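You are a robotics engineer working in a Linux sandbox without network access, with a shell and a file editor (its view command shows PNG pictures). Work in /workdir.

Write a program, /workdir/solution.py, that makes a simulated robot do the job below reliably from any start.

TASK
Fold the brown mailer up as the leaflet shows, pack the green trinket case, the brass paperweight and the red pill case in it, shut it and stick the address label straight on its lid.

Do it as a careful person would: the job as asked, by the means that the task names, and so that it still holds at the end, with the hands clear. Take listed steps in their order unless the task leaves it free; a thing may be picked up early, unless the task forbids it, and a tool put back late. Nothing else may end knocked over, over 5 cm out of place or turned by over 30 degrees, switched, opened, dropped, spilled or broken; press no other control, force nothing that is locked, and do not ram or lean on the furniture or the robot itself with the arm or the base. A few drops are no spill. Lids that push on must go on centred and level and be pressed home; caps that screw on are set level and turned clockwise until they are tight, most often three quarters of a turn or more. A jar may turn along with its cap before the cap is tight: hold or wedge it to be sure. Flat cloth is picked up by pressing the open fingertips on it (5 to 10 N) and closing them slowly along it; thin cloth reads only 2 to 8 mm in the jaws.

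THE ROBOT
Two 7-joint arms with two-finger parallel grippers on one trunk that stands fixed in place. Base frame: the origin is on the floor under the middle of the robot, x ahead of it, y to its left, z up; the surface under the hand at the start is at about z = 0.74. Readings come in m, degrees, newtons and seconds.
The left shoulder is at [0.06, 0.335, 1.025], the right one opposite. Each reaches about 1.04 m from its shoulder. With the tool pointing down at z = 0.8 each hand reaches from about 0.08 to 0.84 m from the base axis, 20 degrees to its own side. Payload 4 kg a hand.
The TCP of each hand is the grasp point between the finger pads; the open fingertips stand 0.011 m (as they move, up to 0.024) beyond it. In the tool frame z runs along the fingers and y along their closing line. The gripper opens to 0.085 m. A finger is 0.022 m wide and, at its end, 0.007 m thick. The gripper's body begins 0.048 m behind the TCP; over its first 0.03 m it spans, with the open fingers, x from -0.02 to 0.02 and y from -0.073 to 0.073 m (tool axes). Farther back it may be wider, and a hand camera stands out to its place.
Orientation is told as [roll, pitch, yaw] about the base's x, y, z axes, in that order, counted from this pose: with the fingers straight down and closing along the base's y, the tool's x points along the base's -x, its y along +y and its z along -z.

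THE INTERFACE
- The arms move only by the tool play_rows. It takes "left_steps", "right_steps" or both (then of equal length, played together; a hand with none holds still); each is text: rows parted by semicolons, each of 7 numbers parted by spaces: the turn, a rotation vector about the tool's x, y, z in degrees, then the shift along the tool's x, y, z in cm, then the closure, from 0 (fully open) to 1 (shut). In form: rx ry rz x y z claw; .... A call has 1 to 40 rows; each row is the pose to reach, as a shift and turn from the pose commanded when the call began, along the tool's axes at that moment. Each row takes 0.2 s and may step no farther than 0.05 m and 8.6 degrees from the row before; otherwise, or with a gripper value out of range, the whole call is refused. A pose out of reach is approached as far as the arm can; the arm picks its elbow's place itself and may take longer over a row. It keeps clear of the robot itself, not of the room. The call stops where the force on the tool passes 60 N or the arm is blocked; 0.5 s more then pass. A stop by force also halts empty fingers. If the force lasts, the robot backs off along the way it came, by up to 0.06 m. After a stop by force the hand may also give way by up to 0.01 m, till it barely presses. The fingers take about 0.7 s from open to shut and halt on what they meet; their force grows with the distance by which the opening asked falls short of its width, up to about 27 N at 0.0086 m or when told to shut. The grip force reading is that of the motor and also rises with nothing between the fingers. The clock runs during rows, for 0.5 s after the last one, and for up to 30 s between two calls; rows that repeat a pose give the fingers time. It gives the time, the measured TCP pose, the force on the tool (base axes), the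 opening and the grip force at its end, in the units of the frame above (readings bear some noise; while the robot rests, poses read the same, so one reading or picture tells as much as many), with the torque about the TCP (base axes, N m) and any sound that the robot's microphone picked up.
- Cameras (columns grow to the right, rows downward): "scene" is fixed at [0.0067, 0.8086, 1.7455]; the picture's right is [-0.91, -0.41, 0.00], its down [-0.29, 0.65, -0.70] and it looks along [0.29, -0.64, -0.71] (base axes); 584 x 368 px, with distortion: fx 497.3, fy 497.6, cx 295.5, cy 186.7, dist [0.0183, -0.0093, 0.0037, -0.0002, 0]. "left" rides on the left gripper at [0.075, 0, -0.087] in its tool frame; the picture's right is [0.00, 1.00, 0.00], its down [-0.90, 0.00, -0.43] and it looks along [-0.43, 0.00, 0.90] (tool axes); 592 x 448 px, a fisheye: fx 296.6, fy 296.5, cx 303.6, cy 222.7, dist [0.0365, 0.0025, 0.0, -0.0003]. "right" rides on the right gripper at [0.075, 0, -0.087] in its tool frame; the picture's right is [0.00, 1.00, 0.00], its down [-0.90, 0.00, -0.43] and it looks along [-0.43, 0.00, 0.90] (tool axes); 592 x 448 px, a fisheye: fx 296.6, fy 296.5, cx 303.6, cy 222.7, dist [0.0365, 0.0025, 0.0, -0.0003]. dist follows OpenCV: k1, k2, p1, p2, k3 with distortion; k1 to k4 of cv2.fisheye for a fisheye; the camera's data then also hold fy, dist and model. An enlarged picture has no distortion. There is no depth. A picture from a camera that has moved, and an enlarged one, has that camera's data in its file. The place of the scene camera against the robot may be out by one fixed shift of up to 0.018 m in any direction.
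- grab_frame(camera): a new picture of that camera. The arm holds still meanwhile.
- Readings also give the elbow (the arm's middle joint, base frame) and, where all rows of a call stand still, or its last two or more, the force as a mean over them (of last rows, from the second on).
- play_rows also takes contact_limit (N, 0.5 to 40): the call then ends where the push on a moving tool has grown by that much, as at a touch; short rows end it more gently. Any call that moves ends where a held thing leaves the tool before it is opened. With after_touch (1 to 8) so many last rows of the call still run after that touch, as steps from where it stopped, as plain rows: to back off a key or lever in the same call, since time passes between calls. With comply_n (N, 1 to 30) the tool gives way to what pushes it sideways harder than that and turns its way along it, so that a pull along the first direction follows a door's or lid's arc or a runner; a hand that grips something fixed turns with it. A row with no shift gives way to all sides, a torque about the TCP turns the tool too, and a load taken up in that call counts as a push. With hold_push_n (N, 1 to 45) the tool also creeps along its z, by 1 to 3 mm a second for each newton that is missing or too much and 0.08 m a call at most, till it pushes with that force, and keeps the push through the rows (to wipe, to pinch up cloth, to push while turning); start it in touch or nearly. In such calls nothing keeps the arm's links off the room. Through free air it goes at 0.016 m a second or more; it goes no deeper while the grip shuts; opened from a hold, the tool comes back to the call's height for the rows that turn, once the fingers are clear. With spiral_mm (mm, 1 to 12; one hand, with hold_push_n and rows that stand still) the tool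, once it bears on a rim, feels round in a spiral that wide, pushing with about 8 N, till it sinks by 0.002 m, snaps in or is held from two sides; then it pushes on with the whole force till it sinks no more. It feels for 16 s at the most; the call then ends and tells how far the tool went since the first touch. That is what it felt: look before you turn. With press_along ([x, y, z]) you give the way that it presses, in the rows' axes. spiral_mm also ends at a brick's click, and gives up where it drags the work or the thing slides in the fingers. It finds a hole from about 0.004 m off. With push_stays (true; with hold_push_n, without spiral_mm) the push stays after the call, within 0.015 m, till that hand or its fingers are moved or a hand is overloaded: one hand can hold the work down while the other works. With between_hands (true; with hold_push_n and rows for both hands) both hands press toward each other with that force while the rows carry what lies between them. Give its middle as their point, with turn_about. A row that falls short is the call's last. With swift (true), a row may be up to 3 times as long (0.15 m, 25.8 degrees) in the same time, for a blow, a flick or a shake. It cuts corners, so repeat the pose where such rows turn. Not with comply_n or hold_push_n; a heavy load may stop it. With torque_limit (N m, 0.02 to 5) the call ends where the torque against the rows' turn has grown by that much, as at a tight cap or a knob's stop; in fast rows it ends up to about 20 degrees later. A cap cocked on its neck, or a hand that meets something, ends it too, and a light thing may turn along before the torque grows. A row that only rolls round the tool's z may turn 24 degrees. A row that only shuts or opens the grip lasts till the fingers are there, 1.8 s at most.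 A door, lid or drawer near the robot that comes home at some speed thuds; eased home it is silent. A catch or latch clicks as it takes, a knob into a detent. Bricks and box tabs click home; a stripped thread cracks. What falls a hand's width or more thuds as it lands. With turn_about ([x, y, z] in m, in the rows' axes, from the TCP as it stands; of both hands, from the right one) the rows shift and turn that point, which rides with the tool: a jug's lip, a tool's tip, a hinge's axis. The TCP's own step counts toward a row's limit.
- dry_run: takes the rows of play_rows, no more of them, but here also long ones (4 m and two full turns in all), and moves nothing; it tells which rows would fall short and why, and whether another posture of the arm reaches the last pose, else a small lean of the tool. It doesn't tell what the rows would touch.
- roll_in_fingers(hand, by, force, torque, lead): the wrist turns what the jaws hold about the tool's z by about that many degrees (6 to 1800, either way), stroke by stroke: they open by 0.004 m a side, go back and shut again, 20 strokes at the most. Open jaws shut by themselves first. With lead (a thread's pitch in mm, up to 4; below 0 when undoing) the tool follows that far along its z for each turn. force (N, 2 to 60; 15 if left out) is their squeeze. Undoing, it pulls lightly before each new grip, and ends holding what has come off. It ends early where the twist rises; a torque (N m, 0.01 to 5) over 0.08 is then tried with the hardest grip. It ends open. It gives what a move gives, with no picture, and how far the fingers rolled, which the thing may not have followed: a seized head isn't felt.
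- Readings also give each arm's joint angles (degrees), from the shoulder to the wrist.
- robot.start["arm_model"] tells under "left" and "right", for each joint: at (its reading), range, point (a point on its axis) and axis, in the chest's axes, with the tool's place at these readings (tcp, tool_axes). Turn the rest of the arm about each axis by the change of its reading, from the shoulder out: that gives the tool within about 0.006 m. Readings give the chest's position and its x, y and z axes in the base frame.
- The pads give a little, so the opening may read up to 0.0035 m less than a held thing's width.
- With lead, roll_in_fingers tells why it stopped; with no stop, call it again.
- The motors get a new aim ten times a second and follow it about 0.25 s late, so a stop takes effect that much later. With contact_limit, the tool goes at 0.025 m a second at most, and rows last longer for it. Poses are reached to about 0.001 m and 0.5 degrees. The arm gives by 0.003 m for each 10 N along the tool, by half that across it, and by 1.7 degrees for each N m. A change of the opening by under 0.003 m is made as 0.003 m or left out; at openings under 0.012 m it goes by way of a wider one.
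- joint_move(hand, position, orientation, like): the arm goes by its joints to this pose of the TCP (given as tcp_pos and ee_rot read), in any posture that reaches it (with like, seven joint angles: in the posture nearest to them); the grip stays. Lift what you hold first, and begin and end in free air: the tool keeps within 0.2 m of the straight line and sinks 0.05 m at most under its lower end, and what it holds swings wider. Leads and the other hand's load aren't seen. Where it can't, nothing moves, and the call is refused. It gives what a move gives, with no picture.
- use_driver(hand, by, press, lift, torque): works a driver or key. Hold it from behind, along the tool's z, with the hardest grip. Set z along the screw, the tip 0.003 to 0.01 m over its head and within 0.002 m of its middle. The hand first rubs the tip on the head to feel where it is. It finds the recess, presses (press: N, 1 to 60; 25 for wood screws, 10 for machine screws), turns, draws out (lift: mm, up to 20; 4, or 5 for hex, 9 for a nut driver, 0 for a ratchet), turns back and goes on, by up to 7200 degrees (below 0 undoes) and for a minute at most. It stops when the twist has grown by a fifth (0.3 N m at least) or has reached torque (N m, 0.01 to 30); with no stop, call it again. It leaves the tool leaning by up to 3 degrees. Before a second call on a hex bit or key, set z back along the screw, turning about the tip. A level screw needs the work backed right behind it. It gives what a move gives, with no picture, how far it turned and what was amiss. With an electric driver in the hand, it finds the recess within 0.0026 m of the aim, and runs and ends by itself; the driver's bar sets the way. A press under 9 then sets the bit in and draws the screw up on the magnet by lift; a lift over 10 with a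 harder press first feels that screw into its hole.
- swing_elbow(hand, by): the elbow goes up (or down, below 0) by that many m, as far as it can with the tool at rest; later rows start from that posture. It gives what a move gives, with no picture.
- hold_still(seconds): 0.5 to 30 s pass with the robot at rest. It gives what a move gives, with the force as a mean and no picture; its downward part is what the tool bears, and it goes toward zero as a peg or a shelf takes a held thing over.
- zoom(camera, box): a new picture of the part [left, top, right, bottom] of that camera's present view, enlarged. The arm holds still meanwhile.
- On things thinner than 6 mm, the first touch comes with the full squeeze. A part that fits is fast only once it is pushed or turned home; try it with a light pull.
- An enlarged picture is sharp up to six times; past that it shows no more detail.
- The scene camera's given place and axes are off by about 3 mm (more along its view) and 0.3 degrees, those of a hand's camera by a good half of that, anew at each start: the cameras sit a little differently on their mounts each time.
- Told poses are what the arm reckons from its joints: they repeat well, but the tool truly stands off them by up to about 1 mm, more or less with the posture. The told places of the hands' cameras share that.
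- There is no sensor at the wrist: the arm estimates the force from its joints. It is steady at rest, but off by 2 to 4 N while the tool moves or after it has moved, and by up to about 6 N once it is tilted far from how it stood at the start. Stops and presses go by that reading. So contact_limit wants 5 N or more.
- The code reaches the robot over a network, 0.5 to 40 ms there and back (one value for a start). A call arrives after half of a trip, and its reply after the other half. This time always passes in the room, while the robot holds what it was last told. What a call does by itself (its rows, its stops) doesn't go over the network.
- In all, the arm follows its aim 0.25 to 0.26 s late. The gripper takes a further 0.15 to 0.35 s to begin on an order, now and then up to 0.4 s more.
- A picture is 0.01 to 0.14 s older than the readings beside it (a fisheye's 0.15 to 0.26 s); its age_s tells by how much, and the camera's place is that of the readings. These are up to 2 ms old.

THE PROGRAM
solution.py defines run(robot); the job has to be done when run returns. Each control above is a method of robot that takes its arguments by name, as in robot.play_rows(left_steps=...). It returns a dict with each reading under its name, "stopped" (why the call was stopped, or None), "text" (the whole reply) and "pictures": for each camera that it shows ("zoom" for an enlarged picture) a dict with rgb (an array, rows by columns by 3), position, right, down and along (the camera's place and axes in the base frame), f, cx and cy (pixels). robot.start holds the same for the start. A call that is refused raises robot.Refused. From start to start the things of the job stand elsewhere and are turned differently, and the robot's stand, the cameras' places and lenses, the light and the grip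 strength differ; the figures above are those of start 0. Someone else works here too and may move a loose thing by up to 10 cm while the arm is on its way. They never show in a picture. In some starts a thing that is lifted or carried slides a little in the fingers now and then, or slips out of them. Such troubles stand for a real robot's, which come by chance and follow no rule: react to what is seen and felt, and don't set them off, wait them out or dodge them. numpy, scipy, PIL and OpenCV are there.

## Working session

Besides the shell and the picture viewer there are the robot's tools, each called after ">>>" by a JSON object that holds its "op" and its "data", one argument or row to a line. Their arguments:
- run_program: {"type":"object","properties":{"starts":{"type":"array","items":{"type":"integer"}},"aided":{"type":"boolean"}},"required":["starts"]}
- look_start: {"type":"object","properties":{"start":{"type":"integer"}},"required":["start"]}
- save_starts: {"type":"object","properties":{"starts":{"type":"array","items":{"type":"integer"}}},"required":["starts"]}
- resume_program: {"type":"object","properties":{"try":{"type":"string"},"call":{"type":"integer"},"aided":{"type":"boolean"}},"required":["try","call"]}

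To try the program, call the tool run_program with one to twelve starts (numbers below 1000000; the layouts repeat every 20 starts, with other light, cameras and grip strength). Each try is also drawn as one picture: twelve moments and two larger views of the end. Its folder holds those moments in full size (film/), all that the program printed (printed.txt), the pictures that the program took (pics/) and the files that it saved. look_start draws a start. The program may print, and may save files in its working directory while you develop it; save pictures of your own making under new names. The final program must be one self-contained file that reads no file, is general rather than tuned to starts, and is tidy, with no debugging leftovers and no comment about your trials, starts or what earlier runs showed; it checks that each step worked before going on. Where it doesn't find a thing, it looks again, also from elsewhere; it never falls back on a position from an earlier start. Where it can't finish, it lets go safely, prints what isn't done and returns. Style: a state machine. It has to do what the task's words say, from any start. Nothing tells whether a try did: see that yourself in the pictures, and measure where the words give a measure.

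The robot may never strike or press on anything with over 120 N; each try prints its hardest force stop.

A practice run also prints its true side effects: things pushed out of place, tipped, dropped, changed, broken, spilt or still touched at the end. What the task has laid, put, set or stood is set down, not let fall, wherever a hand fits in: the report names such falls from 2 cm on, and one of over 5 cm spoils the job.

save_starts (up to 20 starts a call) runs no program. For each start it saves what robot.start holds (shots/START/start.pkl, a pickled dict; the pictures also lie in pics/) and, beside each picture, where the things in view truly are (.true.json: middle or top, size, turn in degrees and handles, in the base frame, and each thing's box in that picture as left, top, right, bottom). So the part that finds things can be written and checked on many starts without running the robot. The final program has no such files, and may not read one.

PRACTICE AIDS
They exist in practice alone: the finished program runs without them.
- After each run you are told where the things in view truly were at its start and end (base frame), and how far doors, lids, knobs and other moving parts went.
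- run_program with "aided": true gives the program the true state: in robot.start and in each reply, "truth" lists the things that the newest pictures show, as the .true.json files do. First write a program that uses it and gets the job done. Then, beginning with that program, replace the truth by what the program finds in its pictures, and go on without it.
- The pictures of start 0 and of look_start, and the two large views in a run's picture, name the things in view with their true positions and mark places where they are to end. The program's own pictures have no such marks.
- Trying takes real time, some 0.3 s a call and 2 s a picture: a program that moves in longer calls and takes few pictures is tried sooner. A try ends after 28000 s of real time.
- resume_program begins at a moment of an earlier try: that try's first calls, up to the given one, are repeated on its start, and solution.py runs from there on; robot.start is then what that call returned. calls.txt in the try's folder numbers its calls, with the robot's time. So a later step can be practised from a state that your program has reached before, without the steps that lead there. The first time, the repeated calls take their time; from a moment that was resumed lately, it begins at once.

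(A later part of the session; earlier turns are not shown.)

```bash
cd /workdir; cat dev/job.py | sed -n 1,420p
```

```text
SETTING_TIME = 5.0
PALM_TILT = 42.0
WALL_MIDDLE = 99.4
LID_TOP = WALL + CARD - 1
POSTURE = vec(-10, 28, -45, 83, 20, 80, 143)
LABEL_SPOT = vec(20, -2, LID_TOP)
LABEL_SLOPE = 30.0
# For each item: where it is set down, the hand's tilt there, and how far it is then pushed sideways.
PACKING = {GREEN: ((-32, 10), 12, -22), BRASS: ((30, -14), 2, 27), RED: ((9, 21), 22, 0)}
ATTEMPTS = 4


class Trouble(Exception):
    """A step did not come off; `back_to` names an earlier state whose work has to be done again."""

    def __init__(self, text, back_to=None):
        super().__init__(text)
        self.back_to = back_to


class Job:
    def __init__(self, robot):
        self.robot, self.arms = robot, Arms(robot)
        self.lens = {(hand, k): 0.0 for hand in HANDS for k in LENS_ERRORS}
        self.mailer = self.table = self.holder = self.held = self.label_hold = None
        self.box = Frame((470, 0, TABLE), -90)
        self.items, self.lost, self.packed, self.clicks, self.unsure = {}, {}, {}, {}, []

    # Moving

    def world_move(self, paths, speed=150.0, **options):
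        halted = self.arms.go(paths, speed, **options)
        if halted:
            raise Trouble("a move ended early (%s)" % halted)

    def move(self, paths, speed=150.0, **options):
        self.world_move({h: [self.box.pose(q) for q in (p if isinstance(p, list) else [p])] for h, p in paths.items()},
                        speed, **options)

    def world_travel(self, goals, speed=240.0, **options):
        self.world_move({h: self.arms.detour(h, goal) for h, goal in goals.items()}, speed, **options)
        for hand in goals:
            if np.linalg.norm(self.arms.lag(hand)) > 4 and np.linalg.norm(self.arms.force(hand)) < 6:
                self.arms.resync(hand)

    def travel(self, goals, speed=240.0):
        self.world_travel({h: self.box.pose(goal) for h, goal in goals.items()}, speed)

    def now(self, hand):
        return self.box.local_pose(self.arms.command[hand])

    @staticmethod
    def ready(side):
        return Pose(vec(side * 185, -25, 140), leaning(side, 25, -Y - 0.4 * side * X))

    @staticmethod
    def lookout(side):
        return Pose(vec(side * 215, -35, 215), turn(X, 18) @ leaning(side, 32, -Y - 0.45 * side * X))

    def stand_by(self, pose=None):
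        self.travel({hand: (pose or self.ready)(side) for side, hand in HAND_OF.items()})

    def withdraw(self):
        """Takes both hands up out of whatever they were doing; only the label stays in the fingers."""
        self.holder = None
        for side, hand in HAND_OF.items():
            pose, now = self.arms.command[hand], self.arms.measured(hand)
            keeps = self.label_hold and self.label_hold[0] == side
            now = now.opened(0 if keeps else min(FULL_OPEN, max(pose.opening, now.opening + 12)))
            if now.tip[2] < TABLE + 250:
                self.arms.go({hand: [now.moved(2 * Z), now.moved(2 * Z), now.back(70).moved(5 * Z)]}, 90)
        for side, hand in HAND_OF.items():
            pose = self.arms.command[hand]
            self.arms.go({hand: self.arms.detour(hand, pose.moved(max(0.0, TABLE + 270 - pose.tip[2]) * Z - 20 * side * Y))}, 160)

    def untwist(self, limit):
        """Gives an arm whose joints are far from the usual posture that posture again, high above the table."""
        for side, hand in HAND_OF.items():
            if np.abs(np.array(self.arms.reading[hand + "_joint angles"]) - POSTURE).max() > limit:
                high = Pose(vec(470, -side * 270, TABLE + 330), TOOL_DOWN, self.arms.command[hand].opening)
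                if self.mailer:
                    self.arms.go({hand: self.arms.detour(hand, Pose(high.tip, self.arms.command[hand].axes, high.opening))}, 200)
                self.arms.jump(hand, high, POSTURE)

    # Looking

    def views(self, hands=HANDS):
        self.arms.wait(0.5)
        balls = [hand_spheres(self.arms.measured(h), 1000 * np.array(self.arms.reading[h + "_elbow"])) for h in HANDS]
        spheres = [np.concatenate(v) for v in zip(*balls)]
        return [View(h, self.robot.grab_frame(camera=h)["pictures"][h], spheres, self.lens).learn_table(self.mailer) for h in hands]

    def expect(self, angles):
        """Notes where creases ought to be now; the next look tries them at every angle."""
        for creases, angle in angles.items():
            creases = creases if isinstance(creases, tuple) else (creases,)
            self.mailer.update(dict.fromkeys(creases, float(angle)))
            if creases not in self.unsure:
                self.unsure.append(creases)

    def look(self):
        """Finds the mailer again and returns how far it has moved."""
        self.seen = self.views()
        state, matched = track_mailer(self.seen, self.mailer, self.unsure)
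        if matched < 0.5:
            raise Trouble("the mailer is not in sight")
        before, self.mailer, self.box, self.unsure = self.box, state, frame_of(state), []
        return max(np.linalg.norm(self.box.origin - before.origin), 2 * abs(self.box.yaw - before.yaw))

    def watch(self, tolerance=12.0):
        if self.look() > tolerance:
            raise Trouble("the mailer has moved")

    def approach(self, goals):
        self.travel(goals)
        self.watch(20)

    def require(self, crease, least, back_to=None):
        if self.mailer[crease] < least:
            raise Trouble("the %s stands at %.0f degrees" % (crease, self.mailer[crease]), back_to)

    def look_from_above(self, x, spread, height, inward=0.0, middle=-40.0):
        self.world_travel({hand: Pose(vec(x, middle - side * spread, TABLE + height), turn(Z, -side * inward) @ TOOL_DOWN, FULL_OPEN)
                           for side, hand in HAND_OF.items()})
        return self.views()

    def survey(self):
        self.untwist(100)
        views = self.look_from_above(430, 220, 340, 10)
        blank = find_blank(views)
        if blank is None:
            views += self.look_from_above(520, 260, 330, 40)
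            blank = find_blank(views)
        if blank is None:
            raise Trouble("the flat mailer is not in sight")
        for inward in (10, 95):
            views += self.look_from_above(min(max(blank["x"] + 90, 470), 610), 185, 200, inward, blank["y"])
        errors = {name: 2.5 if name[1] in LENS_ERRORS[:3] else 0.3 for name in self.lens}
        self.lens.update(dict.fromkeys(self.lens, 0.0))
        blank, matched, _ = fit([v.learn_table(blank) for v in views], MAILER, blank, {**PLACE, **errors})
        label, edge = find_label(views[:2] + views[-2:]), find_table_edge(views)
        if matched < 0.8 or label is None:
            raise Trouble("the mailer and the label are not both in sight")
        self.mailer, self.box = blank, frame_of(blank)
        self.table = Table(200.0 if edge is None else edge, frame_of(label), find_leaflet(views, frame_of(label).point(0, 60, 0)))
        self.items = find_items(views, {}, ITEM_SIZE)

    def sight_items(self):
        """Notes the items that the right hand sees on the table, and returns them."""
        wanted = [n for n in ITEM_SIZE if n not in self.items and n not in self.packed]
        found = find_items(self.views(["right"]), {**self.lost, **self.items}, wanted)
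        found = {n: p for n, p in found.items() if n not in self.packed and clearance(self.box, [INSIDE], p.origin)[0] > 0}
        self.items.update(found)
        self.lost = {n: p for n, p in self.lost.items() if n not in found}
        return found

    def seek_item(self, name):
        """Looks for the item from more and more places, first where it was last."""
        if name in self.items:
            self.lost[name] = self.items.pop(name)
        spots = [self.lost[name].origin + shift for shift in (vec(25, 0, 130), vec(60, -70, 210))] if name in self.lost else []
        for spot in spots + [vec(x, y, TABLE + 300) for x, y in ((500, -400), (620, -250), (430, -520), (560, -560), (430, -250))]:
            self.world_travel({"right": self.roomy(oriented("right", spot, -Z, 20, 70))})
            if name in self.sight_items():
                return
        raise Trouble("the %s is not in sight" % name)

    def look_inside(self, name):
        """Looks down into the box, and notes the item as packed if it lies there."""
        self.travel({"right": Pose(vec(20, -20, 135), leaning(1, 8), 60)})
        self.look()
        place = find_inside(self.seen[1], self.box, name, {n: p for n, p in self.packed.items() if n != name})
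        if place:
            self.packed[name] = place
            self.lost.pop(name, None)
        self.travel({"right": self.ready(1).opened(60)})

    def roomy(self, pose):
        """The pose, raised where it would be too near the shoulder, the mailer or the leaflet."""
        pose = pose.moved(X * min(0.0, 690 - pose.tip[0]))
        if self.mailer["back wall"] > 30 and clearance(self.box, [(-230, -100, 230, 190)], pose.tip)[0] < 0:
            pose = pose.moved(Z * max(0.0, TABLE + 260 - pose.tip[2]))
        while np.linalg.norm(wrist_offset("right", pose)) < NEAREST_WRIST:
            pose = pose.moved(10 * X)
        return pose

    # Items

    def others(self, name):
        return {n: place for n, place in self.items.items() if n != name}

    def pick(self, name, tilts):
        """Takes the item; returns the frame that it lay in and the hand's tilt."""
        width, card = ITEM_SIZE[name][0], np.vstack(MAILER.rings(self.mailer))
        if name not in self.items:
            self.seek_item(name)
        for _ in range(4):
            aimed = self.items[name]
            frame, tilt = self.table.grip_frame(name, aimed, self.others(name), card[card[:, 2] > TABLE + 12], tilts)
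            grip = frame.pose(item_grip(tilt))
            self.world_travel({"right": grip.opened(min(FULL_OPEN, width + 34)).moved(70 * Z + 12 * frame.axes[:, 1])})
            found = self.sight_items()
            if name not in found:
                self.seek_item(name)
            elif np.linalg.norm(found[name].origin - aimed.origin) < 12:
                break
        else:
            raise Trouble("the %s keeps moving" % name)
        frame = Frame(found[name].origin, frame.yaw + (wrap(found[name].yaw - frame.yaw, 180) if name == GREEN else 0))
        grip = frame.pose(item_grip(tilt))
        self.world_move({"right": grip.opened(width + 20).moved(20 * Z)})
        self.world_move({"right": grip.opened(width + 20)}, 40, contact_limit=14)
        self.world_move({"right": [grip.opened(width - 12)] * 3})
        self.check_grip(name)
        self.held = name, frame.pose(item_grip(tilt))
        return frame, tilt

    def holds(self, name):
        return abs(self.arms.width("right") - ITEM_SIZE[name][0] + 2) < 6

    def check_grip(self, name):
        if not self.holds(name):
            raise Trouble("the %s is not in the fingers" % name)

    def set_down(self, name, pose):
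        """Lowers the item to `pose`, or till it meets something, and lets go of it; returns the opened hand."""
        width = ITEM_SIZE[name][0]
        self.check_grip(name)
        if self.arms.go({"right": pose.opened(width - 12).moved(-1 * Z)}, 40, carrying=True, contact_limit=10):
            pose = self.arms.command["right"]
        self.held = None
        self.world_move({"right": [pose.opened(width + 6)] * 2})
        return pose.opened(width + 6)

    def put_back(self):
        """Returns the item in the right hand to where it lay, or notes where it was lost."""
        (name, grip), pose = self.held, self.arms.command["right"]
        self.held, grip = None, grip.opened(pose.opening)
        self.items.pop(name, None)
        self.lost[name] = Frame((*pose.tip[:2], TABLE), 0)
        if not self.holds(name):
            return
        if clearance(self.box, [(-190, -110, 190, 110)], pose.tip)[0] < 0:
            over = pose.moved((TABLE + 82 - pose.tip[2]) * Z)
            self.world_move({"right": [over, over.moved(self.box.point(265, -25, 82) - over.tip)]}, 120, carrying=True)
        self.lost[name] = Frame((*grip.tip[:2], TABLE), 0)
        self.world_travel({"right": grip.moved(28 * Z)}, 180, carrying=True)
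        self.world_move({"right": grip.moved(7 * Z)}, 100, carrying=True)
        self.set_down(name, grip)

    def clear_items(self, frames):
        """Sets aside the items that lie where the mailer is going to be."""
        waiting = [n for n in ITEM_SIZE if n not in self.packed]
        for name in waiting:
            if name not in self.items:
                self.seek_item(name)
        for name in sorted(waiting, key=lambda n: self.items[n].origin[1]):
            if self.table.parking(self.items[name], self.others(name).values(), frames) is None:
                continue
            self.world_travel({"left": Pose(vec(480, 260, TABLE + 270), turn(Z, 15) @ TOOL_DOWN)})
            frame, tilt = self.pick(name, (0, -12, 12))
            spot = self.table.parking(frame, self.others(name).values(), frames)
            spot = frame.origin if spot is None else spot
            home = spot - SHOULDER["right"]
            place = Frame(spot, math.degrees(math.atan2(home[1], home[0])) - 115)
            held = item_grip(tilt).opened(ITEM_SIZE[name][0] - 12)
            self.world_move({"right": frame.pose(held).moved(28 * Z)}, 120, carrying=True)
            self.world_travel({"right": place.pose(held).moved(28 * Z)}, 180, carrying=True)
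            self.world_move({"right": place.pose(held).moved(7 * Z)}, 100, carrying=True)
            self.world_move({"right": self.set_down(name, place.pose(held)).moved(75 * Z)})
            self.items[name] = place

    # Holding the mailer

    def press_down(self, hand, spot, force):
        self.move({hand: spot.moved(4 * Z)}, 160)
        self.move({hand: spot.moved(-(2.5 + force / 2.1) * Z)}, 40)
        self.watch(8)

    def hold_floor(self, side):
        if self.holder != side:
            self.leave_floor()
            spot = touching(vec(side * 28, -12, CARD / 2), Z, leaning(side, 12))
            self.approach({HAND_OF[side]: spot.moved(95 * Z), HAND_OF[-side]: self.ready(-side)})
            self.press_down(HAND_OF[side], spot, 20)
            self.holder = side

    def leave_floor(self):
        if self.holder:
            side, self.holder = self.holder, None
            spot = self.now(HAND_OF[side])
            self.move({HAND_OF[side]: [Pose(vec(*spot.tip[:2], 100), spot.axes), self.ready(side)]}, 200)

    def carry_along(self, goal, poses):
        """Moves the hands as if they were fixed to the mailer while it goes to `goal`."""
        self.world_move({h: [f.pose(p) for f in between(self.box, goal, 4)[1:]] for h, p in poses.items()}, 80, spin=20)
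        self.mailer.update(x=goal.origin[0], y=goal.origin[1], yaw=goal.yaw)
        self.box = goal

    def slide_flat(self, goal):
        """Two shut fingers in opposite inner corners of the outline take the blank along between them."""
        def corners(gap, height):
            return {hand: Pose(vec(side * (163.5 + gap), side * (65 + gap), height), turn(X, 3 * side - 3) @ aim(-Z, -side * X))
                    for side, hand in HAND_OF.items()}

        self.approach(corners(5, 110))
        self.move(corners(5, 30))
        self.watch(8)
        self.move(corners(5, 0), 60)
        self.move(corners(0.8, 0), 30)
        self.carry_along(goal, corners(0.8, 0))
        self.move({h: [p, p.moved(110 * Z)] for h, p in corners(5, 2).items()})

    def slide_raised(self, goal):
        """The right hand takes the mailer along by its front wall."""
        grip = Pose(vec(28, -HALF_DEPTH, 36), aim(-Z, -X), 34)
        self.leave_floor()
        self.approach({"right": grip.moved(85 * Z), "left": self.ready(-1).moved(vec(-45, 0, 50))})
        self.move({"right": [grip, grip.opened(0), grip.opened(0)]}, 120)
        if not 0.8 < self.arms.width("right") < 6:
            raise Trouble("the front wall is not in the fingers")
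        self.carry_along(goal, {"right": grip.opened(0), "left": self.now("left")})
        self.move({"right": [grip, grip, grip.moved(85 * Z)]}, 120)

    def make_room(self, stage):
        places = [self.box]
        for later in list(STAGES)[list(STAGES).index(stage):]:
            places.append(self.table.workplace(places[-1], later))
            if places[-1] is None:
                raise Trouble("there is no room to work in")
        self.clear_items(between(self.box, places[1], 4) + places[2:])
        for _ in range(3):
            if np.linalg.norm(places[1].origin - self.box.origin) < 9 and abs(wrap(places[1].yaw - self.box.yaw)) < 3:
                return
            if self.mailer["front wall"] < 8:
                self.slide_flat(places[1])
            elif self.mailer["front wall"] > 75:
                self.slide_raised(places[1])
            else:
                return
            self.look()
        raise Trouble("the mailer does not slide")

    # Folding

    def lift_edge(self, hand, hinge, outward, length, axes, bites, angle, brace=0.0):
        """Presses an upright finger against the edge of a flat panel and carries the edge up by friction.

        `bites` tells how far the finger is sent into the edge at the start and at the end of the way.
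        """
        def at(degrees, gap, lift=0.0):
            return Pose(hinge + outward * (length * cos(degrees) + 7 + gap) + Z * ((length - 4) * sin(degrees) - 2.2 + lift), axes)

        self.move({hand: at(0, 7, 6)}, 180)
        self.move({hand: at(0, 7)}, 30)
        holder = HANDS[hand == "left"]
        held = self.now(holder)
        self.move({hand: at(0, -bites[0]), holder: held.moved(brace * outward)}, 35)
        more = np.clip(0.6 * bites[0] - self.arms.lag(hand) @ self.box.axes @ outward, 0, 4)
        self.move({hand: [at(angle * k, -np.interp(k, (0, 1), bites) - more) for k in np.linspace(0 if more > 1 else 1 / 6, 1, 6)]}, 100)
        self.move({hand: [at(0, 8, length * sin(angle) - 2), at(0, 30, 77)], holder: held}, 120)

    def set_crease(self, paths):
        """Holds a crease folded too far, since card springs back."""
        self.move(paths, 50)
        self.arms.wait(SETTING_TIME + 1)

    def front_wall(self):
        spot = Pose(vec(8, 50, CARD), leaning(-1, 12, Y))
        edge, upright = aim(-Z, -X), leaning(1, 0)
        self.travel({"left": Pose(vec(-110, 60, 150), aim(-Z, X)), "right": Pose(vec(130, -100, 150), aim(-Z, -X - Y))})
        self.approach({"left": spot.moved(80 * Z), "right": Pose(vec(22, -140, 90), edge)})
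        self.press_down("left", spot, 30)
        if self.mailer["front wall"] < 15:
            self.expect({"front wall": 24})
            self.lift_edge("right", vec(22, -HALF_DEPTH, 0), -Y, WALL, edge, (12, 10), 62, 4)
            self.watch()
            self.require("front wall", 15)

        def at(angle, radius, lean):
            foot, up, out = wall_axes(-1, angle)
            return touching(foot + 35 * X + up * radius, out, leaning(1, lean))

        carry = [Pose(vec(35, -HALF_DEPTH - WALL * cos(a) - 12, WALL * sin(a) - 14), upright) for a in (20, 35, 50, 65)]
        self.expect({"front wall": 92, "left front ear": -35, "right front ear": -35})
        self.move({"right": [Pose(vec(35, -135, 30), upright), Pose(vec(35, -130, 5), upright)] + carry
                   + [at(90, 42, 10), at(115, 46, 20), at(137, 49, 20)]}, 110)
        self.set_crease({"right": at(158, 48, 20).moved(-9 * Z)})
        self.move({"right": [at(137, 49, 20), at(110, 46, 20), at(75, 46, 20), Pose(vec(150, -110, 110), upright), self.ready(1)]}, 160)
        self.move({"left": [spot.moved(25 * Z), Pose(vec(-60, 70, 110), leaning(-1, 15, X + Y))]}, 160)
        self.travel({"left": self.ready(-1)})
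        self.look()
        self.require("front wall", 80)

    def lift_wing(self):
        """Raises the lid's right wing, which is the handle for the back wall."""
        if self.mailer["right wing"] > 20 or self.mailer["back wall"] > 15:
            return
        spot = touching(vec(-10, WING_MIDDLE - 15, CARD / 2), Z, leaning(-1, 30))
        self.approach({"left": spot.moved(75 * Z), "right": Pose(vec(175, WING_MIDDLE, 80), leaning(1, 0))})
        self.press_down("left", spot, 20)
        self.expect({"right wing": 32})
        self.lift_edge("right", vec(WING_HINGE, WING_MIDDLE, 0), X, WING_END - WING_HINGE, leaning(1, 0), (8, 4), 65)
        self.move({"left": spot.moved(90 * Z)}, 160)
        self.look()
        self.require("right wing", 18)

    def back_wall(self):
        spot = touching(vec(-83, -18, CARD / 2), Z, leaning(-1, 45))
        foot, start = wall_axes(1, 0)[0], self.mailer["back wall"]

        def holding(angle, bend, opening=0.0):
            grip = vec(WING_HINGE + 29 * cos(bend), WING_MIDDLE + 1, CARD / 2 + 29 * sin(bend))
            return Pose(grip, leaning(1, 90 - bend, Y), opening).turned(foot, X, angle)

        def rising(*angles):
            return [holding(a, 40 - 0.45 * a) for a in angles if a > start]
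```

```bash
cd /workdir; cat dev/job.py | sed -n 420,863p
```

```text
        wide = holding(start, 40 - 0.45 * start, 32)
        self.approach({"left": spot.moved(80 * Z), "right": wide.back(65)})
        self.press_down("left", spot, 22)
        self.move({"right": [wide, wide.opened(0), wide.opened(0)]}, 100)
        if not 0.8 < self.arms.width("right") < 6:
            raise Trouble("the wing is not in the fingers")
        self.expect({"back wall": 86, "lid": 0, "right wing": 0, "left back ear": -25, "right back ear": -25})
        self.move({"right": rising(20, 40, 60, 80, 104)}, 110)
        clear = spot.moved(5 * Z).back(115)
        self.move({"left": [spot.moved(5 * Z), clear]}, 180)

        def at(angle, press=0.0):
            foot, up, out = wall_axes(1, angle)
            return touching(foot - 10 * X - 6 * Y + up * 47, out, leaning(-1, 15, Z), press)

        above = at(137).moved(vec(0, 10, 90))
        self.move({"right": rising(120, 137),
                   "left": [Pose(vec(-165, 20, 120), leaning(-1, 35, Z - Y)), Pose(vec(-150, 50, 140), leaning(-1, 25, Z))]}, 110)
        self.move({"left": [above, at(137, -6)]}, 160)
        self.set_crease({"left": at(159).moved(-11 * Z), "right": holding(152, -28)})
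        self.move({"left": [at(137, -3), above], "right": [holding(137, -22)]}, 120)
        self.move({"left": Pose(vec(-175, 40, 130), leaning(-1, 30, Z))}, 200)
        free = holding(90, -3, 20)
        self.move({"right": [holding(120, -12), holding(104, -6), holding(90, -3), free, free, free.back(45), free.back(75)],
                   "left": [Pose(vec(-175, 10, 110), leaning(-1, 35, Z - Y)), self.ready(-1)]}, 140)
        self.travel({"right": self.ready(1).moved(25 * X)})
        self.look()
        self.require("back wall", 77)

    def fold_ear(self, side, end):
        """The finger sinks all the way, so that its drag keeps the wall upright."""
        hand = HAND_OF[side]
        foot, up, out = wall_axes(end, 90)

        def at(angle, height, press=0.0):
            along = side * X * cos(angle) - out * sin(angle)
            normal = side * X * sin(angle) + out * cos(angle)
            return touching(foot + side * EAR_HINGE * X + up * height + along * 36, normal, leaning(side, 44), press)

        behind = Pose(vec(side * 124, end * 118, 30), leaning(side, 44))
        self.expect({"%s %s ear" % (hand, END_OF[end]): 86})
        self.move({hand: [Pose(behind.tip + vec(side * 50, 0, 35), leaning(side, 40, -Y - 0.3 * side * X)), behind]}, 160)
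        self.move({hand: [at(a, 28 - 0.08 * a) for a in (-10, 10, 40, 65, 90, 110, 130)] + [at(150, 14, 1.5)]}, 120)
        self.arms.wait(SETTING_TIME - 1)
        self.move({hand: [at(120, 12), at(85, 8), Pose(vec(side * 135, end * 16, 12), behind.axes),
                          Pose(vec(side * 180, end * 14, 60), behind.axes)]}, 140)

    def ears(self, side):
        names = {end: "%s %s ear" % (HAND_OF[side], name) for end, name in END_OF.items()}
        self.hold_floor(-side)
        for end in (1, -1):
            if self.mailer[names[end]] < 55:
                self.fold_ear(side, end)
        self.travel({HAND_OF[side]: self.ready(side)})
        self.look()
        for name in names.values():
            self.require(name, 55)

    def side_wall(self, side):
        hand = HAND_OF[side]
        outer, top, inner = (hand + name for name in (" outer wall", " wall top", " inner wall"))
        self.hold_floor(-side)
        again, self.arms.clicks = side in self.clicks, self.clicks.get(side, 0)
        if self.mailer[inner] < 20 and self.mailer[outer] < 15:
            self.approach({hand: Pose(vec(side * (SIDE_END + 15), 0, 70), leaning(side, 0))})
            self.expect({inner: 40})
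            self.lift_edge(hand, vec(side * (INNER_HINGE - 2), 0, 0), side * X, SIDE_END - INNER_HINGE + 2, leaning(side, 0), (5, 1), 78)
            self.look()
            self.require(inner, 18)

        def straddle(x, z, lean, opening=0.0, tilt=0.0):
            """The outer fingertip stands at x, z."""
            axes = turn(Y, side * lean) @ turn(X, tilt) @ leaning(side, 0)
            tip = vec(side * (x - cos(lean) * opening / 2), 22, z + sin(lean) * opening / 2)
            return Pose(tip, axes, opening).back(7 * sin(tilt))

        self.expect({(outer, top, inner): 90})
        self.move({hand: [straddle(242, 30, 12), straddle(236, 5, 25), straddle(205, 7, 36), straddle(190, 11, 50)]}, 90)
        self.move({hand: [straddle(180, 36, 50), straddle(162, 60, 48)]}, 80)
        self.move({hand: [straddle(178, 47, 44, 35), straddle(174, 42, 44, 42), straddle(144, 42, 45, 42),
                          straddle(122, 43, 45, 36), straddle(106, 41, 46, 31)]}, 60)
        self.move({hand: [straddle(105, 41, 34, 25, 12), straddle(104.5, 39, 20, 22, 26), straddle(105, 30, 4, 18, PALM_TILT),
                          straddle(105.5, 20, 0, 14, PALM_TILT)]}, 40)
        axes = straddle(0, 0, 0, 0, PALM_TILT).axes
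        for depth in (14, 18):
            for opening in (14, 0, 17):
                self.move({hand: [Pose(vec(side * WALL_MIDDLE, 26, 12 - depth), axes, opening)] * 2}, 30)
                self.clicks[side] = self.arms.clicks
            if self.clicks[side] >= 2:
                self.unsure = []
                self.mailer.update({n: 90.0 for n in MAILER.creases if n.startswith(hand) and "ear" in n})
                break
        free = Pose(vec(side * WALL_MIDDLE, 24, 24), axes, 24)
        self.move({hand: [free, free, free.moved(vec(0, -25, 60)), self.ready(side).opened(24)]}, 120)
        self.look()
        if self.clicks[side] < 2 and not again:
            raise Trouble("the %s wall's tabs have not clicked home" % hand)
        self.require(outer, 80)

    # Packing

    def astray(self, name):
        """The way from where a packed item lies to its place, or None if it lies near enough."""
        (x, y), _, push = PACKING[name]
        way = vec(x + push, y, 0) - self.packed[name].origin
        return way if np.linalg.norm(way) > 12 else None

    def pack(self, name):
        if name not in self.packed:
            self.put_in(name)
        for _ in range(3):
            if self.astray(name) is not None:
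                self.draw_to_place(name)

    def draw_to_place(self, name):
        """A fingertip on its top draws an item away from the walls, where the wings and the flap have to pass."""
        def finger(point, height):
            tilt = np.clip((point[1] + 25) / 1.75, 2, 26)
            return Pose(point + vec(0, 11 * cos(tilt), 11 * sin(tilt) + height), item_grip(tilt).axes)

        start, top = self.packed[name].origin, CARD + ITEM_HEIGHT
        goal = start + self.astray(name)
        self.travel({"right": finger(start, 110)})
        self.move({"right": finger(start, top + 24)})
        self.arms.go({"right": self.box.pose(finger(start, top - 5))}, 40, contact_limit=7)
        height = self.now("right").tip[2] - finger(start, 0).tip[2] - 2
        self.move({"right": [finger(start, height), finger(goal, height), finger(goal, height)]}, 40)
        self.move({"right": finger(goal, 110)})
        self.look_inside(name)

    def put_in(self, name):
        (x, y), tilt, push = PACKING[name]
        width = ITEM_SIZE[name][0]
        in_order = all(self.astray(n) is None for n in self.packed)
        self.leave_floor()
        self.travel({"left": self.ready(-1).moved(vec(-20, 0, 20))})
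        frame, tilt = self.pick(name, (tilt,))
        held = item_grip(tilt).opened(width - 12)
        self.world_move({"right": frame.pose(held).moved(28 * Z)}, 120, carrying=True)
        self.world_travel({"right": self.box.pose(held.moved(vec(265, -25, 28)))}, 180, carrying=True)
        self.look()
        self.check_grip(name)
        way = (215, -25, 72), (x + 25, -12, 72), (x, y, 55), (x, y, CARD + (10 if in_order else ITEM_HEIGHT + 10))
        self.move({"right": [held.moved(vec(*p)) for p in way]}, 150, carrying=True)
        free = self.box.local_pose(self.set_down(name, self.box.pose(held.moved(vec(x, y, CARD)))))
        self.items.pop(name)
        self.lost[name] = Frame(self.box.point(x, y, 0), 0)
        if push and in_order:
            behind = held.moved(vec(x - np.sign(push) * (width / 2 + 15), y, CARD)).opened(0)
            self.move({"right": [free.moved(22 * Z)] + [behind.moved(22 * Z)] * 3 + [behind, behind.moved((np.sign(push) * 6 + push) * X), behind]}, 90)
            free = behind
        self.move({"right": [free.back(30), free.back(30).moved(vec(0, -15, 60))]}, 160)
        self.look_inside(name)
        if name not in self.packed:
            raise Trouble("the %s is not to be seen in the box" % name)

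    # Shutting

    def lid_lean(self):
        return self.mailer["back wall"] + self.mailer["lid"] - 90

    def wing(self, side):
        hand, holder = HAND_OF[side], HAND_OF[-side]
        if self.mailer[hand + " wing"] > 92:
            return
        grip = Pose(vec(-side * WALL_MIDDLE, -24, 38), turn(X, 20) @ leaning(-side, 0), 32)
        hinge, lean = vec(side * WING_HINGE, HALF_DEPTH + 3, 106), max(0.0, self.lid_lean())

        def at(angle, radius=38.0, shift=(0, 0, 0)):
            along = side * X * cos(angle) - Y * sin(angle)
            normal = side * X * sin(angle) + Y * cos(angle)
            point = vec(0, HALF_DEPTH, WALL) + turn(X, lean) @ (hinge + along * radius - Y * 9 * cos(angle) - vec(0, HALF_DEPTH, WALL))
            return touching(point, turn(X, lean) @ normal, leaning(side, 58)).moved(shift)

        self.approach({holder: grip.back(60), hand: self.ready(side).moved(side * 25 * X)})
        self.move({holder: grip}, 160)
        self.move({holder: [grip.opened(0)] * 3 + [grip.opened(0).moved(-4 * Z)]}, 40)
        self.watch()
        self.expect({hand + " wing": 100})
        self.move({hand: [at(0, 38, shift) for shift in ((side * 55, -13, 25), (side * 45, 32, 20), (0, 32, 0))]}, 180)
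        self.move({hand: [at(a) for a in (0, 25, 50, 75, 100, 125, 150, 170)]}, 110)
        self.arms.wait(SETTING_TIME)
        self.move({hand: [at(140), at(105), at(85, 46), at(85, 72), self.lookout(side)]}, 140)
        grip = self.now(holder).opened(26)
        self.move({holder: [grip, grip, grip.back(55), self.lookout(-side)]}, 160)
        self.look()
        self.require(hand + " wing", 85)

    def shut_lid(self):
        """The right hand lays two fingertips on the right wall's top, just clear of the lid, while the left one works."""
        rim = Pose(vec(97, -8, WALL + CARD + 11), leaning(1, 84, Z), 56)
        for hand in HANDS:
            self.require(hand + " wing", 85, "fold the right wing")
        self.approach({"right": rim.moved(vec(20, 0, 40)), "left": self.lookout(-1)})
        self.press_down("right", rim, 16)
        if self.mailer["flap"] < 50:
            self.bend_flap()
        self.tuck_flap()
        self.move({"right": rim.moved(vec(20, 0, 40))}, 160)

    def check_closing(self):
        if self.arms.lag("right")[2] < 3:
            raise Trouble("the hold on the box has slipped")
        if np.linalg.norm(self.arms.force("left")) > 17:
            raise Trouble("something blocks the lid")

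    def bend_flap(self):
        def holding(lid, flap, opening=0.0):
            crease, _, along = lid_axes(lid, flap)
            return Pose(crease + 20 * along - 40 * X, aim(-along, X), opening)

        bent = self.mailer["flap"]
        wide = holding(self.lid_lean(), bent, 50)
        self.travel({"left": Pose(vec(-150, 10, 250), leaning(-1, 10, X - Y), 50)})
        self.move({"left": [wide.back(42), wide]}, 180)
        self.move({"left": [wide.opened(0)] * 3})
        if not 0.8 < self.arms.width("left") < 6:
            raise Trouble("the flap is not in the fingers")
        self.expect({"flap": 64})
        self.move({"left": [holding(-2 - 0.2 * b, b) for b in (20, 40, 60, 80, 100, 114) if b > bent]}, 120)
        self.arms.wait(SETTING_TIME)
        free = holding(8, 72, 30)
        self.move({"left": [holding(-10, 95), holding(8, 72), free, free, free.back(50)]}, 120)

    def tuck_flap(self):
        """One fingertip brings the lid down while the other keeps the flap bent in behind the front wall."""
        def on_lid(lid, inset, tilt, opening, press=0.0):
            crease, up, _ = lid_axes(lid, 0)
            line = vec(0, cos(tilt), sin(tilt))
            rear = crease - inset * up + (CARD / 2 - press) * vec(0, cos(lid), sin(lid)) - 20 * X
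            return Pose(rear - line * opening / 2, aim(np.cross(line, X), X), opening)

        def cornering(lid, flap, radius, tilt):
            rise = CARD / 2 - (CARD / 2 * cos(flap) - radius * sin(flap))
            run = radius * cos(flap) + CARD / 2 * sin(flap)
            opening = rise / cos(lid - tilt)
            return on_lid(lid, opening * sin(lid - tilt) - run, tilt, opening, 2)

        lean = np.clip(self.lid_lean() - 6, -6, 40)
        first = on_lid(lean, 18, 0, 82)
        self.travel({"left": Pose(vec(-20, -30, 235), aim(-Z + 0.5 * Y, X), 60)})
        self.move({"left": [first.moved(65 * Z), first]}, 140)
        self.check_closing()
        self.expect({"lid": 80, "flap": 97})
        self.move({"left": [on_lid(*step) for step in ((15, 18, 0, 78), (30, 17, 0, 76), (45, 15, 0, 72), (49, 14, 0, 55)) if step[0] > lean]}, 90)
        for step in ((51, 80, 40, 7), (54, 95, 40, 15), (59, 109, 40, 22), (65, 110, 37, 24), (72, 106, 26, 24)):
            self.check_closing()
            self.move({"left": cornering(*step)}, 50)
        last = on_lid(84, 23, 36, 60, 2)
        self.move({"left": [on_lid(73, 30, 22, 56, 2), on_lid(78, 26, 34, 56, 2), last]}, 50)
        self.move({"left": [last.back(45), last.back(60).moved(70 * Z), last.back(60).moved(vec(-90, 0, 80))]}, 140)

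    def press_lid(self):
        spot = Pose(vec(0, -38, LID_TOP), leaning(1, 0))
        self.stand_by()
        self.look()
        self.require("lid", 68, "tuck the flap in")
        self.move({"right": [spot.moved(60 * Z), spot.moved(18 * Z)]}, 200)
        self.move({"right": spot.moved(-7 * Z)}, 30)
        gap = self.arms.measured("right").tip[2] - TABLE - LID_TOP
        self.expect({"lid": 91, "flap": 89})
        self.move({"right": [spot.moved(40 * Z), self.ready(1)]}, 160)
        self.look()
        if gap > 3:
            raise Trouble("the lid stays %.0f mm open" % gap)
        self.require("lid", 84)

    # The label

    def label_way(self):
        """Which hand takes the label, at what swing and dip, so that it clears the box and its wrist has room all the way."""
        def merit(way):
            side, swing, dip = way
            hand, grip = HAND_OF[side], self.table.label.pose(label_grip(*way).moved(LABEL_HEIGHT * Z))
            laying = self.box.pose(label_grip(side, swing).turned(0 * X, X, -LABEL_SLOPE).moved(LABEL_SPOT + 20 * Z))
            wrists = [np.linalg.norm(wrist_offset(hand, p)) for p in (grip, grip.back(30).moved(75 * Z), laying)]
            room = min(*wrists, 1000 - max(wrists), np.linalg.norm(wrist_offset(HAND_OF[-side], grip)[:2]), 285)
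            centres, radii = hand_spheres(grip.back(20), grip.back(WRIST_LENGTH).tip)
            gaps = np.maximum(0, (clearance(self.box, [OUTSIDE], centres), centres[:, 2] - TABLE - LID_TOP))
            return room - 0.4 * abs(swing - 45) - dip - 5 * (side > 0) - 3 * max(0, 15 - (np.hypot(*gaps) - radii).min())

        return max([(side, swing, dip) for side in HAND_OF for swing in (30, 40, 50, 60, 70) for dip in (8, 14, 20)], key=merit)

    def watch_label(self, views):
        """Finds the label on its dispenser again and returns how far it has moved, or None."""
        place = self.table.label.origin
        label = find_label(views, place[:2] - 170, place[:2] + 170)
        if label is None:
            return None
        self.table.label = frame_of(label)
        return np.linalg.norm(self.table.label.origin - place)

    def held_label(self, views):
        """The hand's pose in the frame of the label that it holds, as the other hand sees it, or None."""
        side, swing = self.label_hold
        grip, hand = label_grip(side, swing), self.arms.measured(HAND_OF[side])
        axes = hand.axes @ grip.axes.T
        guess = {"plane": (axes, hand.tip - axes @ grip.tip), **dict.fromkeys({**PLACE, **SAG}, 0.0)}
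        label, matched, _ = fit([v for v in views if v.hand != HAND_OF[side]], LABEL, guess, {**PLACE, **SAG}, (20, 12, 6, 4, 4))
        if matched < 0.6:
            return None
        return Frame((label["x"], label["y"], 0), label["yaw"]).local_pose(grip).turned(0 * X, Y, -label["roll"])

    def take_label(self):
        if self.label_hold:
            return
        side, swing, dip = self.label_way()
        hand, helper = HAND_OF[side], HAND_OF[-side]
        grip = label_grip(side, swing, dip).moved(LABEL_HEIGHT * Z)
        wide, backward = grip.opened(20 + 0.75 * dip), -label_grip(side, swing).axes[:, 2] + 0.1 * Z
        home = (SHOULDER[helper] - self.table.label.origin) * (1, 1, 0)
        distance = np.linalg.norm(home)
        spot = self.table.label.origin + unit(home) * np.clip(distance - 450, -60, max(40, distance - 790)) + 235 * Z
        watch = oriented(helper, spot, -Z - unit(home) * np.clip((distance - 450) / 600, -0.1, 0.5), 25, FULL_OPEN)
        self.world_travel({helper: watch, hand: self.table.label.pose(wide.moved(40 * backward + 100 * Z))})
        if self.watch_label(self.views([helper])) is None:
            raise Trouble("the label is not in sight")
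        self.world_move({hand: [self.table.label.pose(wide.moved(40 * backward + h * Z)) for h in (30, 0)]})
        if (self.watch_label(self.views([helper])) or 0) > 10:
            raise Trouble("the label has moved")
        label, rear = self.table.label, vec(0, LABEL_LENGTH / 2, LABEL_HEIGHT)
        self.world_move({hand: [label.pose(p) for p in (wide.moved(25 * backward), wide, grip, grip)]}, 100)
        self.label_hold, peeled = (side, swing), grip.turned(rear, X, -15)
        self.world_move({hand: [label.pose(p) for p in (peeled, peeled.moved(vec(0, -8, 25)))]}, 30)
        self.world_move({hand: label.pose(peeled.moved(vec(0, -20, 75)))}, 100)
        views = self.views([helper])
        if self.held_label(views) is None and self.watch_label(views) is not None:
            self.label_hold = None
            raise Trouble("the label has stayed on its dispenser")

    def stick_label(self):
        if not self.label_hold:
            return
        side, swing = self.label_hold
        hand, helper = HAND_OF[side], HAND_OF[-side]
        rear = vec(0, LABEL_LENGTH / 2, 0)
        grip = label_grip(side, swing)

        def sloping(height):
            return grip.turned(rear, X, -LABEL_SLOPE).moved(LABEL_SPOT + height * Z)

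        def finger(x, y, z, lean=15):
            return Pose(LABEL_SPOT + vec(x, y, z), leaning(-side, lean))

        self.travel({hand: sloping(50), helper: finger(-side * 70, 35, 135)}, 170)
        self.look()
        self.move({hand: sloping(14)}, 100)
        self.look()
        grip = self.held_label(self.seen) or grip
        laid = grip.turned(vec(0, -28, 0), X, -LABEL_SLOPE).moved(LABEL_SPOT + vec(0, 2.5, 16 + 0.8 * max(0, swing - 50)))
        self.label_hold = None
        self.move({hand: [sloping(12), sloping(0), laid]}, 30)
        self.move({helper: [finger(-side * 8, 32, 50), finger(-side * 8, 32, 8)]}, 140)
        self.move({helper: finger(-side * 8, 32, -7)}, 30)
        self.move({hand: [laid.opened(12)] * 3 + [laid.opened(12).back(35)]}, 30)
        self.travel({hand: Pose(vec(side * 170, -50, 190), leaning(side, 30, Y))})
        self.move({helper: finger(-side * 8, 32, 60)}, 120)

    def press_label(self):
        """Dabs the label down all over, with a look in between, as the box may creep meanwhile."""
        def finger(x, y, z):
            return Pose(LABEL_SPOT + vec(x, y, z), leaning(1, 0))

        above = Pose(LABEL_SPOT + vec(50, 10, 130), leaning(1, 15))
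        self.travel({"left": self.lookout(-1)})
        for rows in ((32, 11), (-11, -32)):
            self.travel({"right": above})
            self.look()
            dabs = [(x * way, y) for way, y in zip((1, -1), rows) for x in (-24, -8, 8, 24)]
            way = [finger(x, y, z) for x, y in dabs for z in (7, 7, -7, -7, 7)]
            self.move({"right": [finger(*dabs[0], 25), *way, finger(*dabs[-1], 25)]}, 120)
        self.travel({"right": above})

    def check_result(self):
        self.look()
        self.require("lid", 80, "press the lid home")
        guess = LABEL.lying(*self.box.point(LABEL_SPOT)[:2], self.box.yaw, LID_TOP)
        label, matched, _ = fit(self.seen, LABEL, guess, PLACE, (12, 8, 5, 4))
        if matched < 0.5:
            raise Trouble("the label is not on the lid", "take the label")
        print("The mailer is packed and shut; the label lies %.1f degrees askew." % (label["yaw"] - self.box.yaw))

    # After a step has failed

    def recover(self, stage):
        if self.held:
            self.put_back()
        self.withdraw()
        self.untwist(75)
        if self.mailer is None:
            return
        if self.mailer["right wing"] > 60:
            self.unsure += [(n,) for n in ("flap", "left wing", "right wing") if (n,) not in self.unsure]
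        try:
            if not self.label_hold:
                self.stand_by(self.lookout)
            self.look()
        except Trouble:
            self.look_from_above(430, 220, 340, 10, self.box.origin[1])
            self.look()
        for name, place in list(self.lost.items()):
            if 1 in self.clicks and clearance(self.box, [INSIDE], place.origin)[0] < 80:
                self.look_inside(name)
        if stage:
            self.make_room(stage)

    def give_up(self):
        if self.held:
            self.put_back()
        if self.label_hold:
            side, swing = self.label_hold
            low = label_grip(side, swing, 25).moved(LABEL_SPOT + 22 * Z)
            self.withdraw()
            self.travel({HAND_OF[side]: low.moved(60 * Z)})
            self.move({HAND_OF[side]: low}, 60)
            self.label_hold = None
        self.withdraw()


# Each state: its action and arguments, the stage whose work place it needs, and the next state.
STATES = {
    "find the things": (Job.survey, (), None, "lay the blank out"),
    "lay the blank out": (Job.make_room, ("flat",), None, "raise the front wall"),
    "raise the front wall": (Job.front_wall, (), "flat", "lift a wing"),
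    "lift a wing": (Job.lift_wing, (), "flat", "raise the back wall"),
    "raise the back wall": (Job.back_wall, (), "flat", "make room on the left"),
    "make room on the left": (Job.make_room, ("left side",), None, "fold the right ears in"),
    "fold the right ears in": (Job.ears, (1,), "left side", "fold the left ears in"),
    "fold the left ears in": (Job.ears, (-1,), "left side", "lock the left wall"),
    "lock the left wall": (Job.side_wall, (-1,), "left side", "make room on the right"),
    "make room on the right": (Job.make_room, ("right side",), None, "lock the right wall"),
    "lock the right wall": (Job.side_wall, (1,), "right side", "pack the trinket case"),
    "pack the trinket case": (Job.pack, (GREEN,), "right side", "pack the paperweight"),
    "pack the paperweight": (Job.pack, (BRASS,), "right side", "pack the pill case"),
    "pack the pill case": (Job.pack, (RED,), "right side", "fold the right wing"),
    "fold the right wing": (Job.wing, (1,), "right side", "fold the left wing"),
    "fold the left wing": (Job.wing, (-1,), "right side", "tuck the flap in"),
    "tuck the flap in": (Job.shut_lid, (), None, "press the lid home"),
    "press the lid home": (Job.press_lid, (), None, "take the label"),
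    "take the label": (Job.take_label, (), None, "stick the label on"),
    "stick the label on": (Job.stick_label, (), None, "press the label down"),
    "press the label down": (Job.press_label, (), None, "check the result"),
    "check the result": (Job.check_result, (), None, "done")}
```

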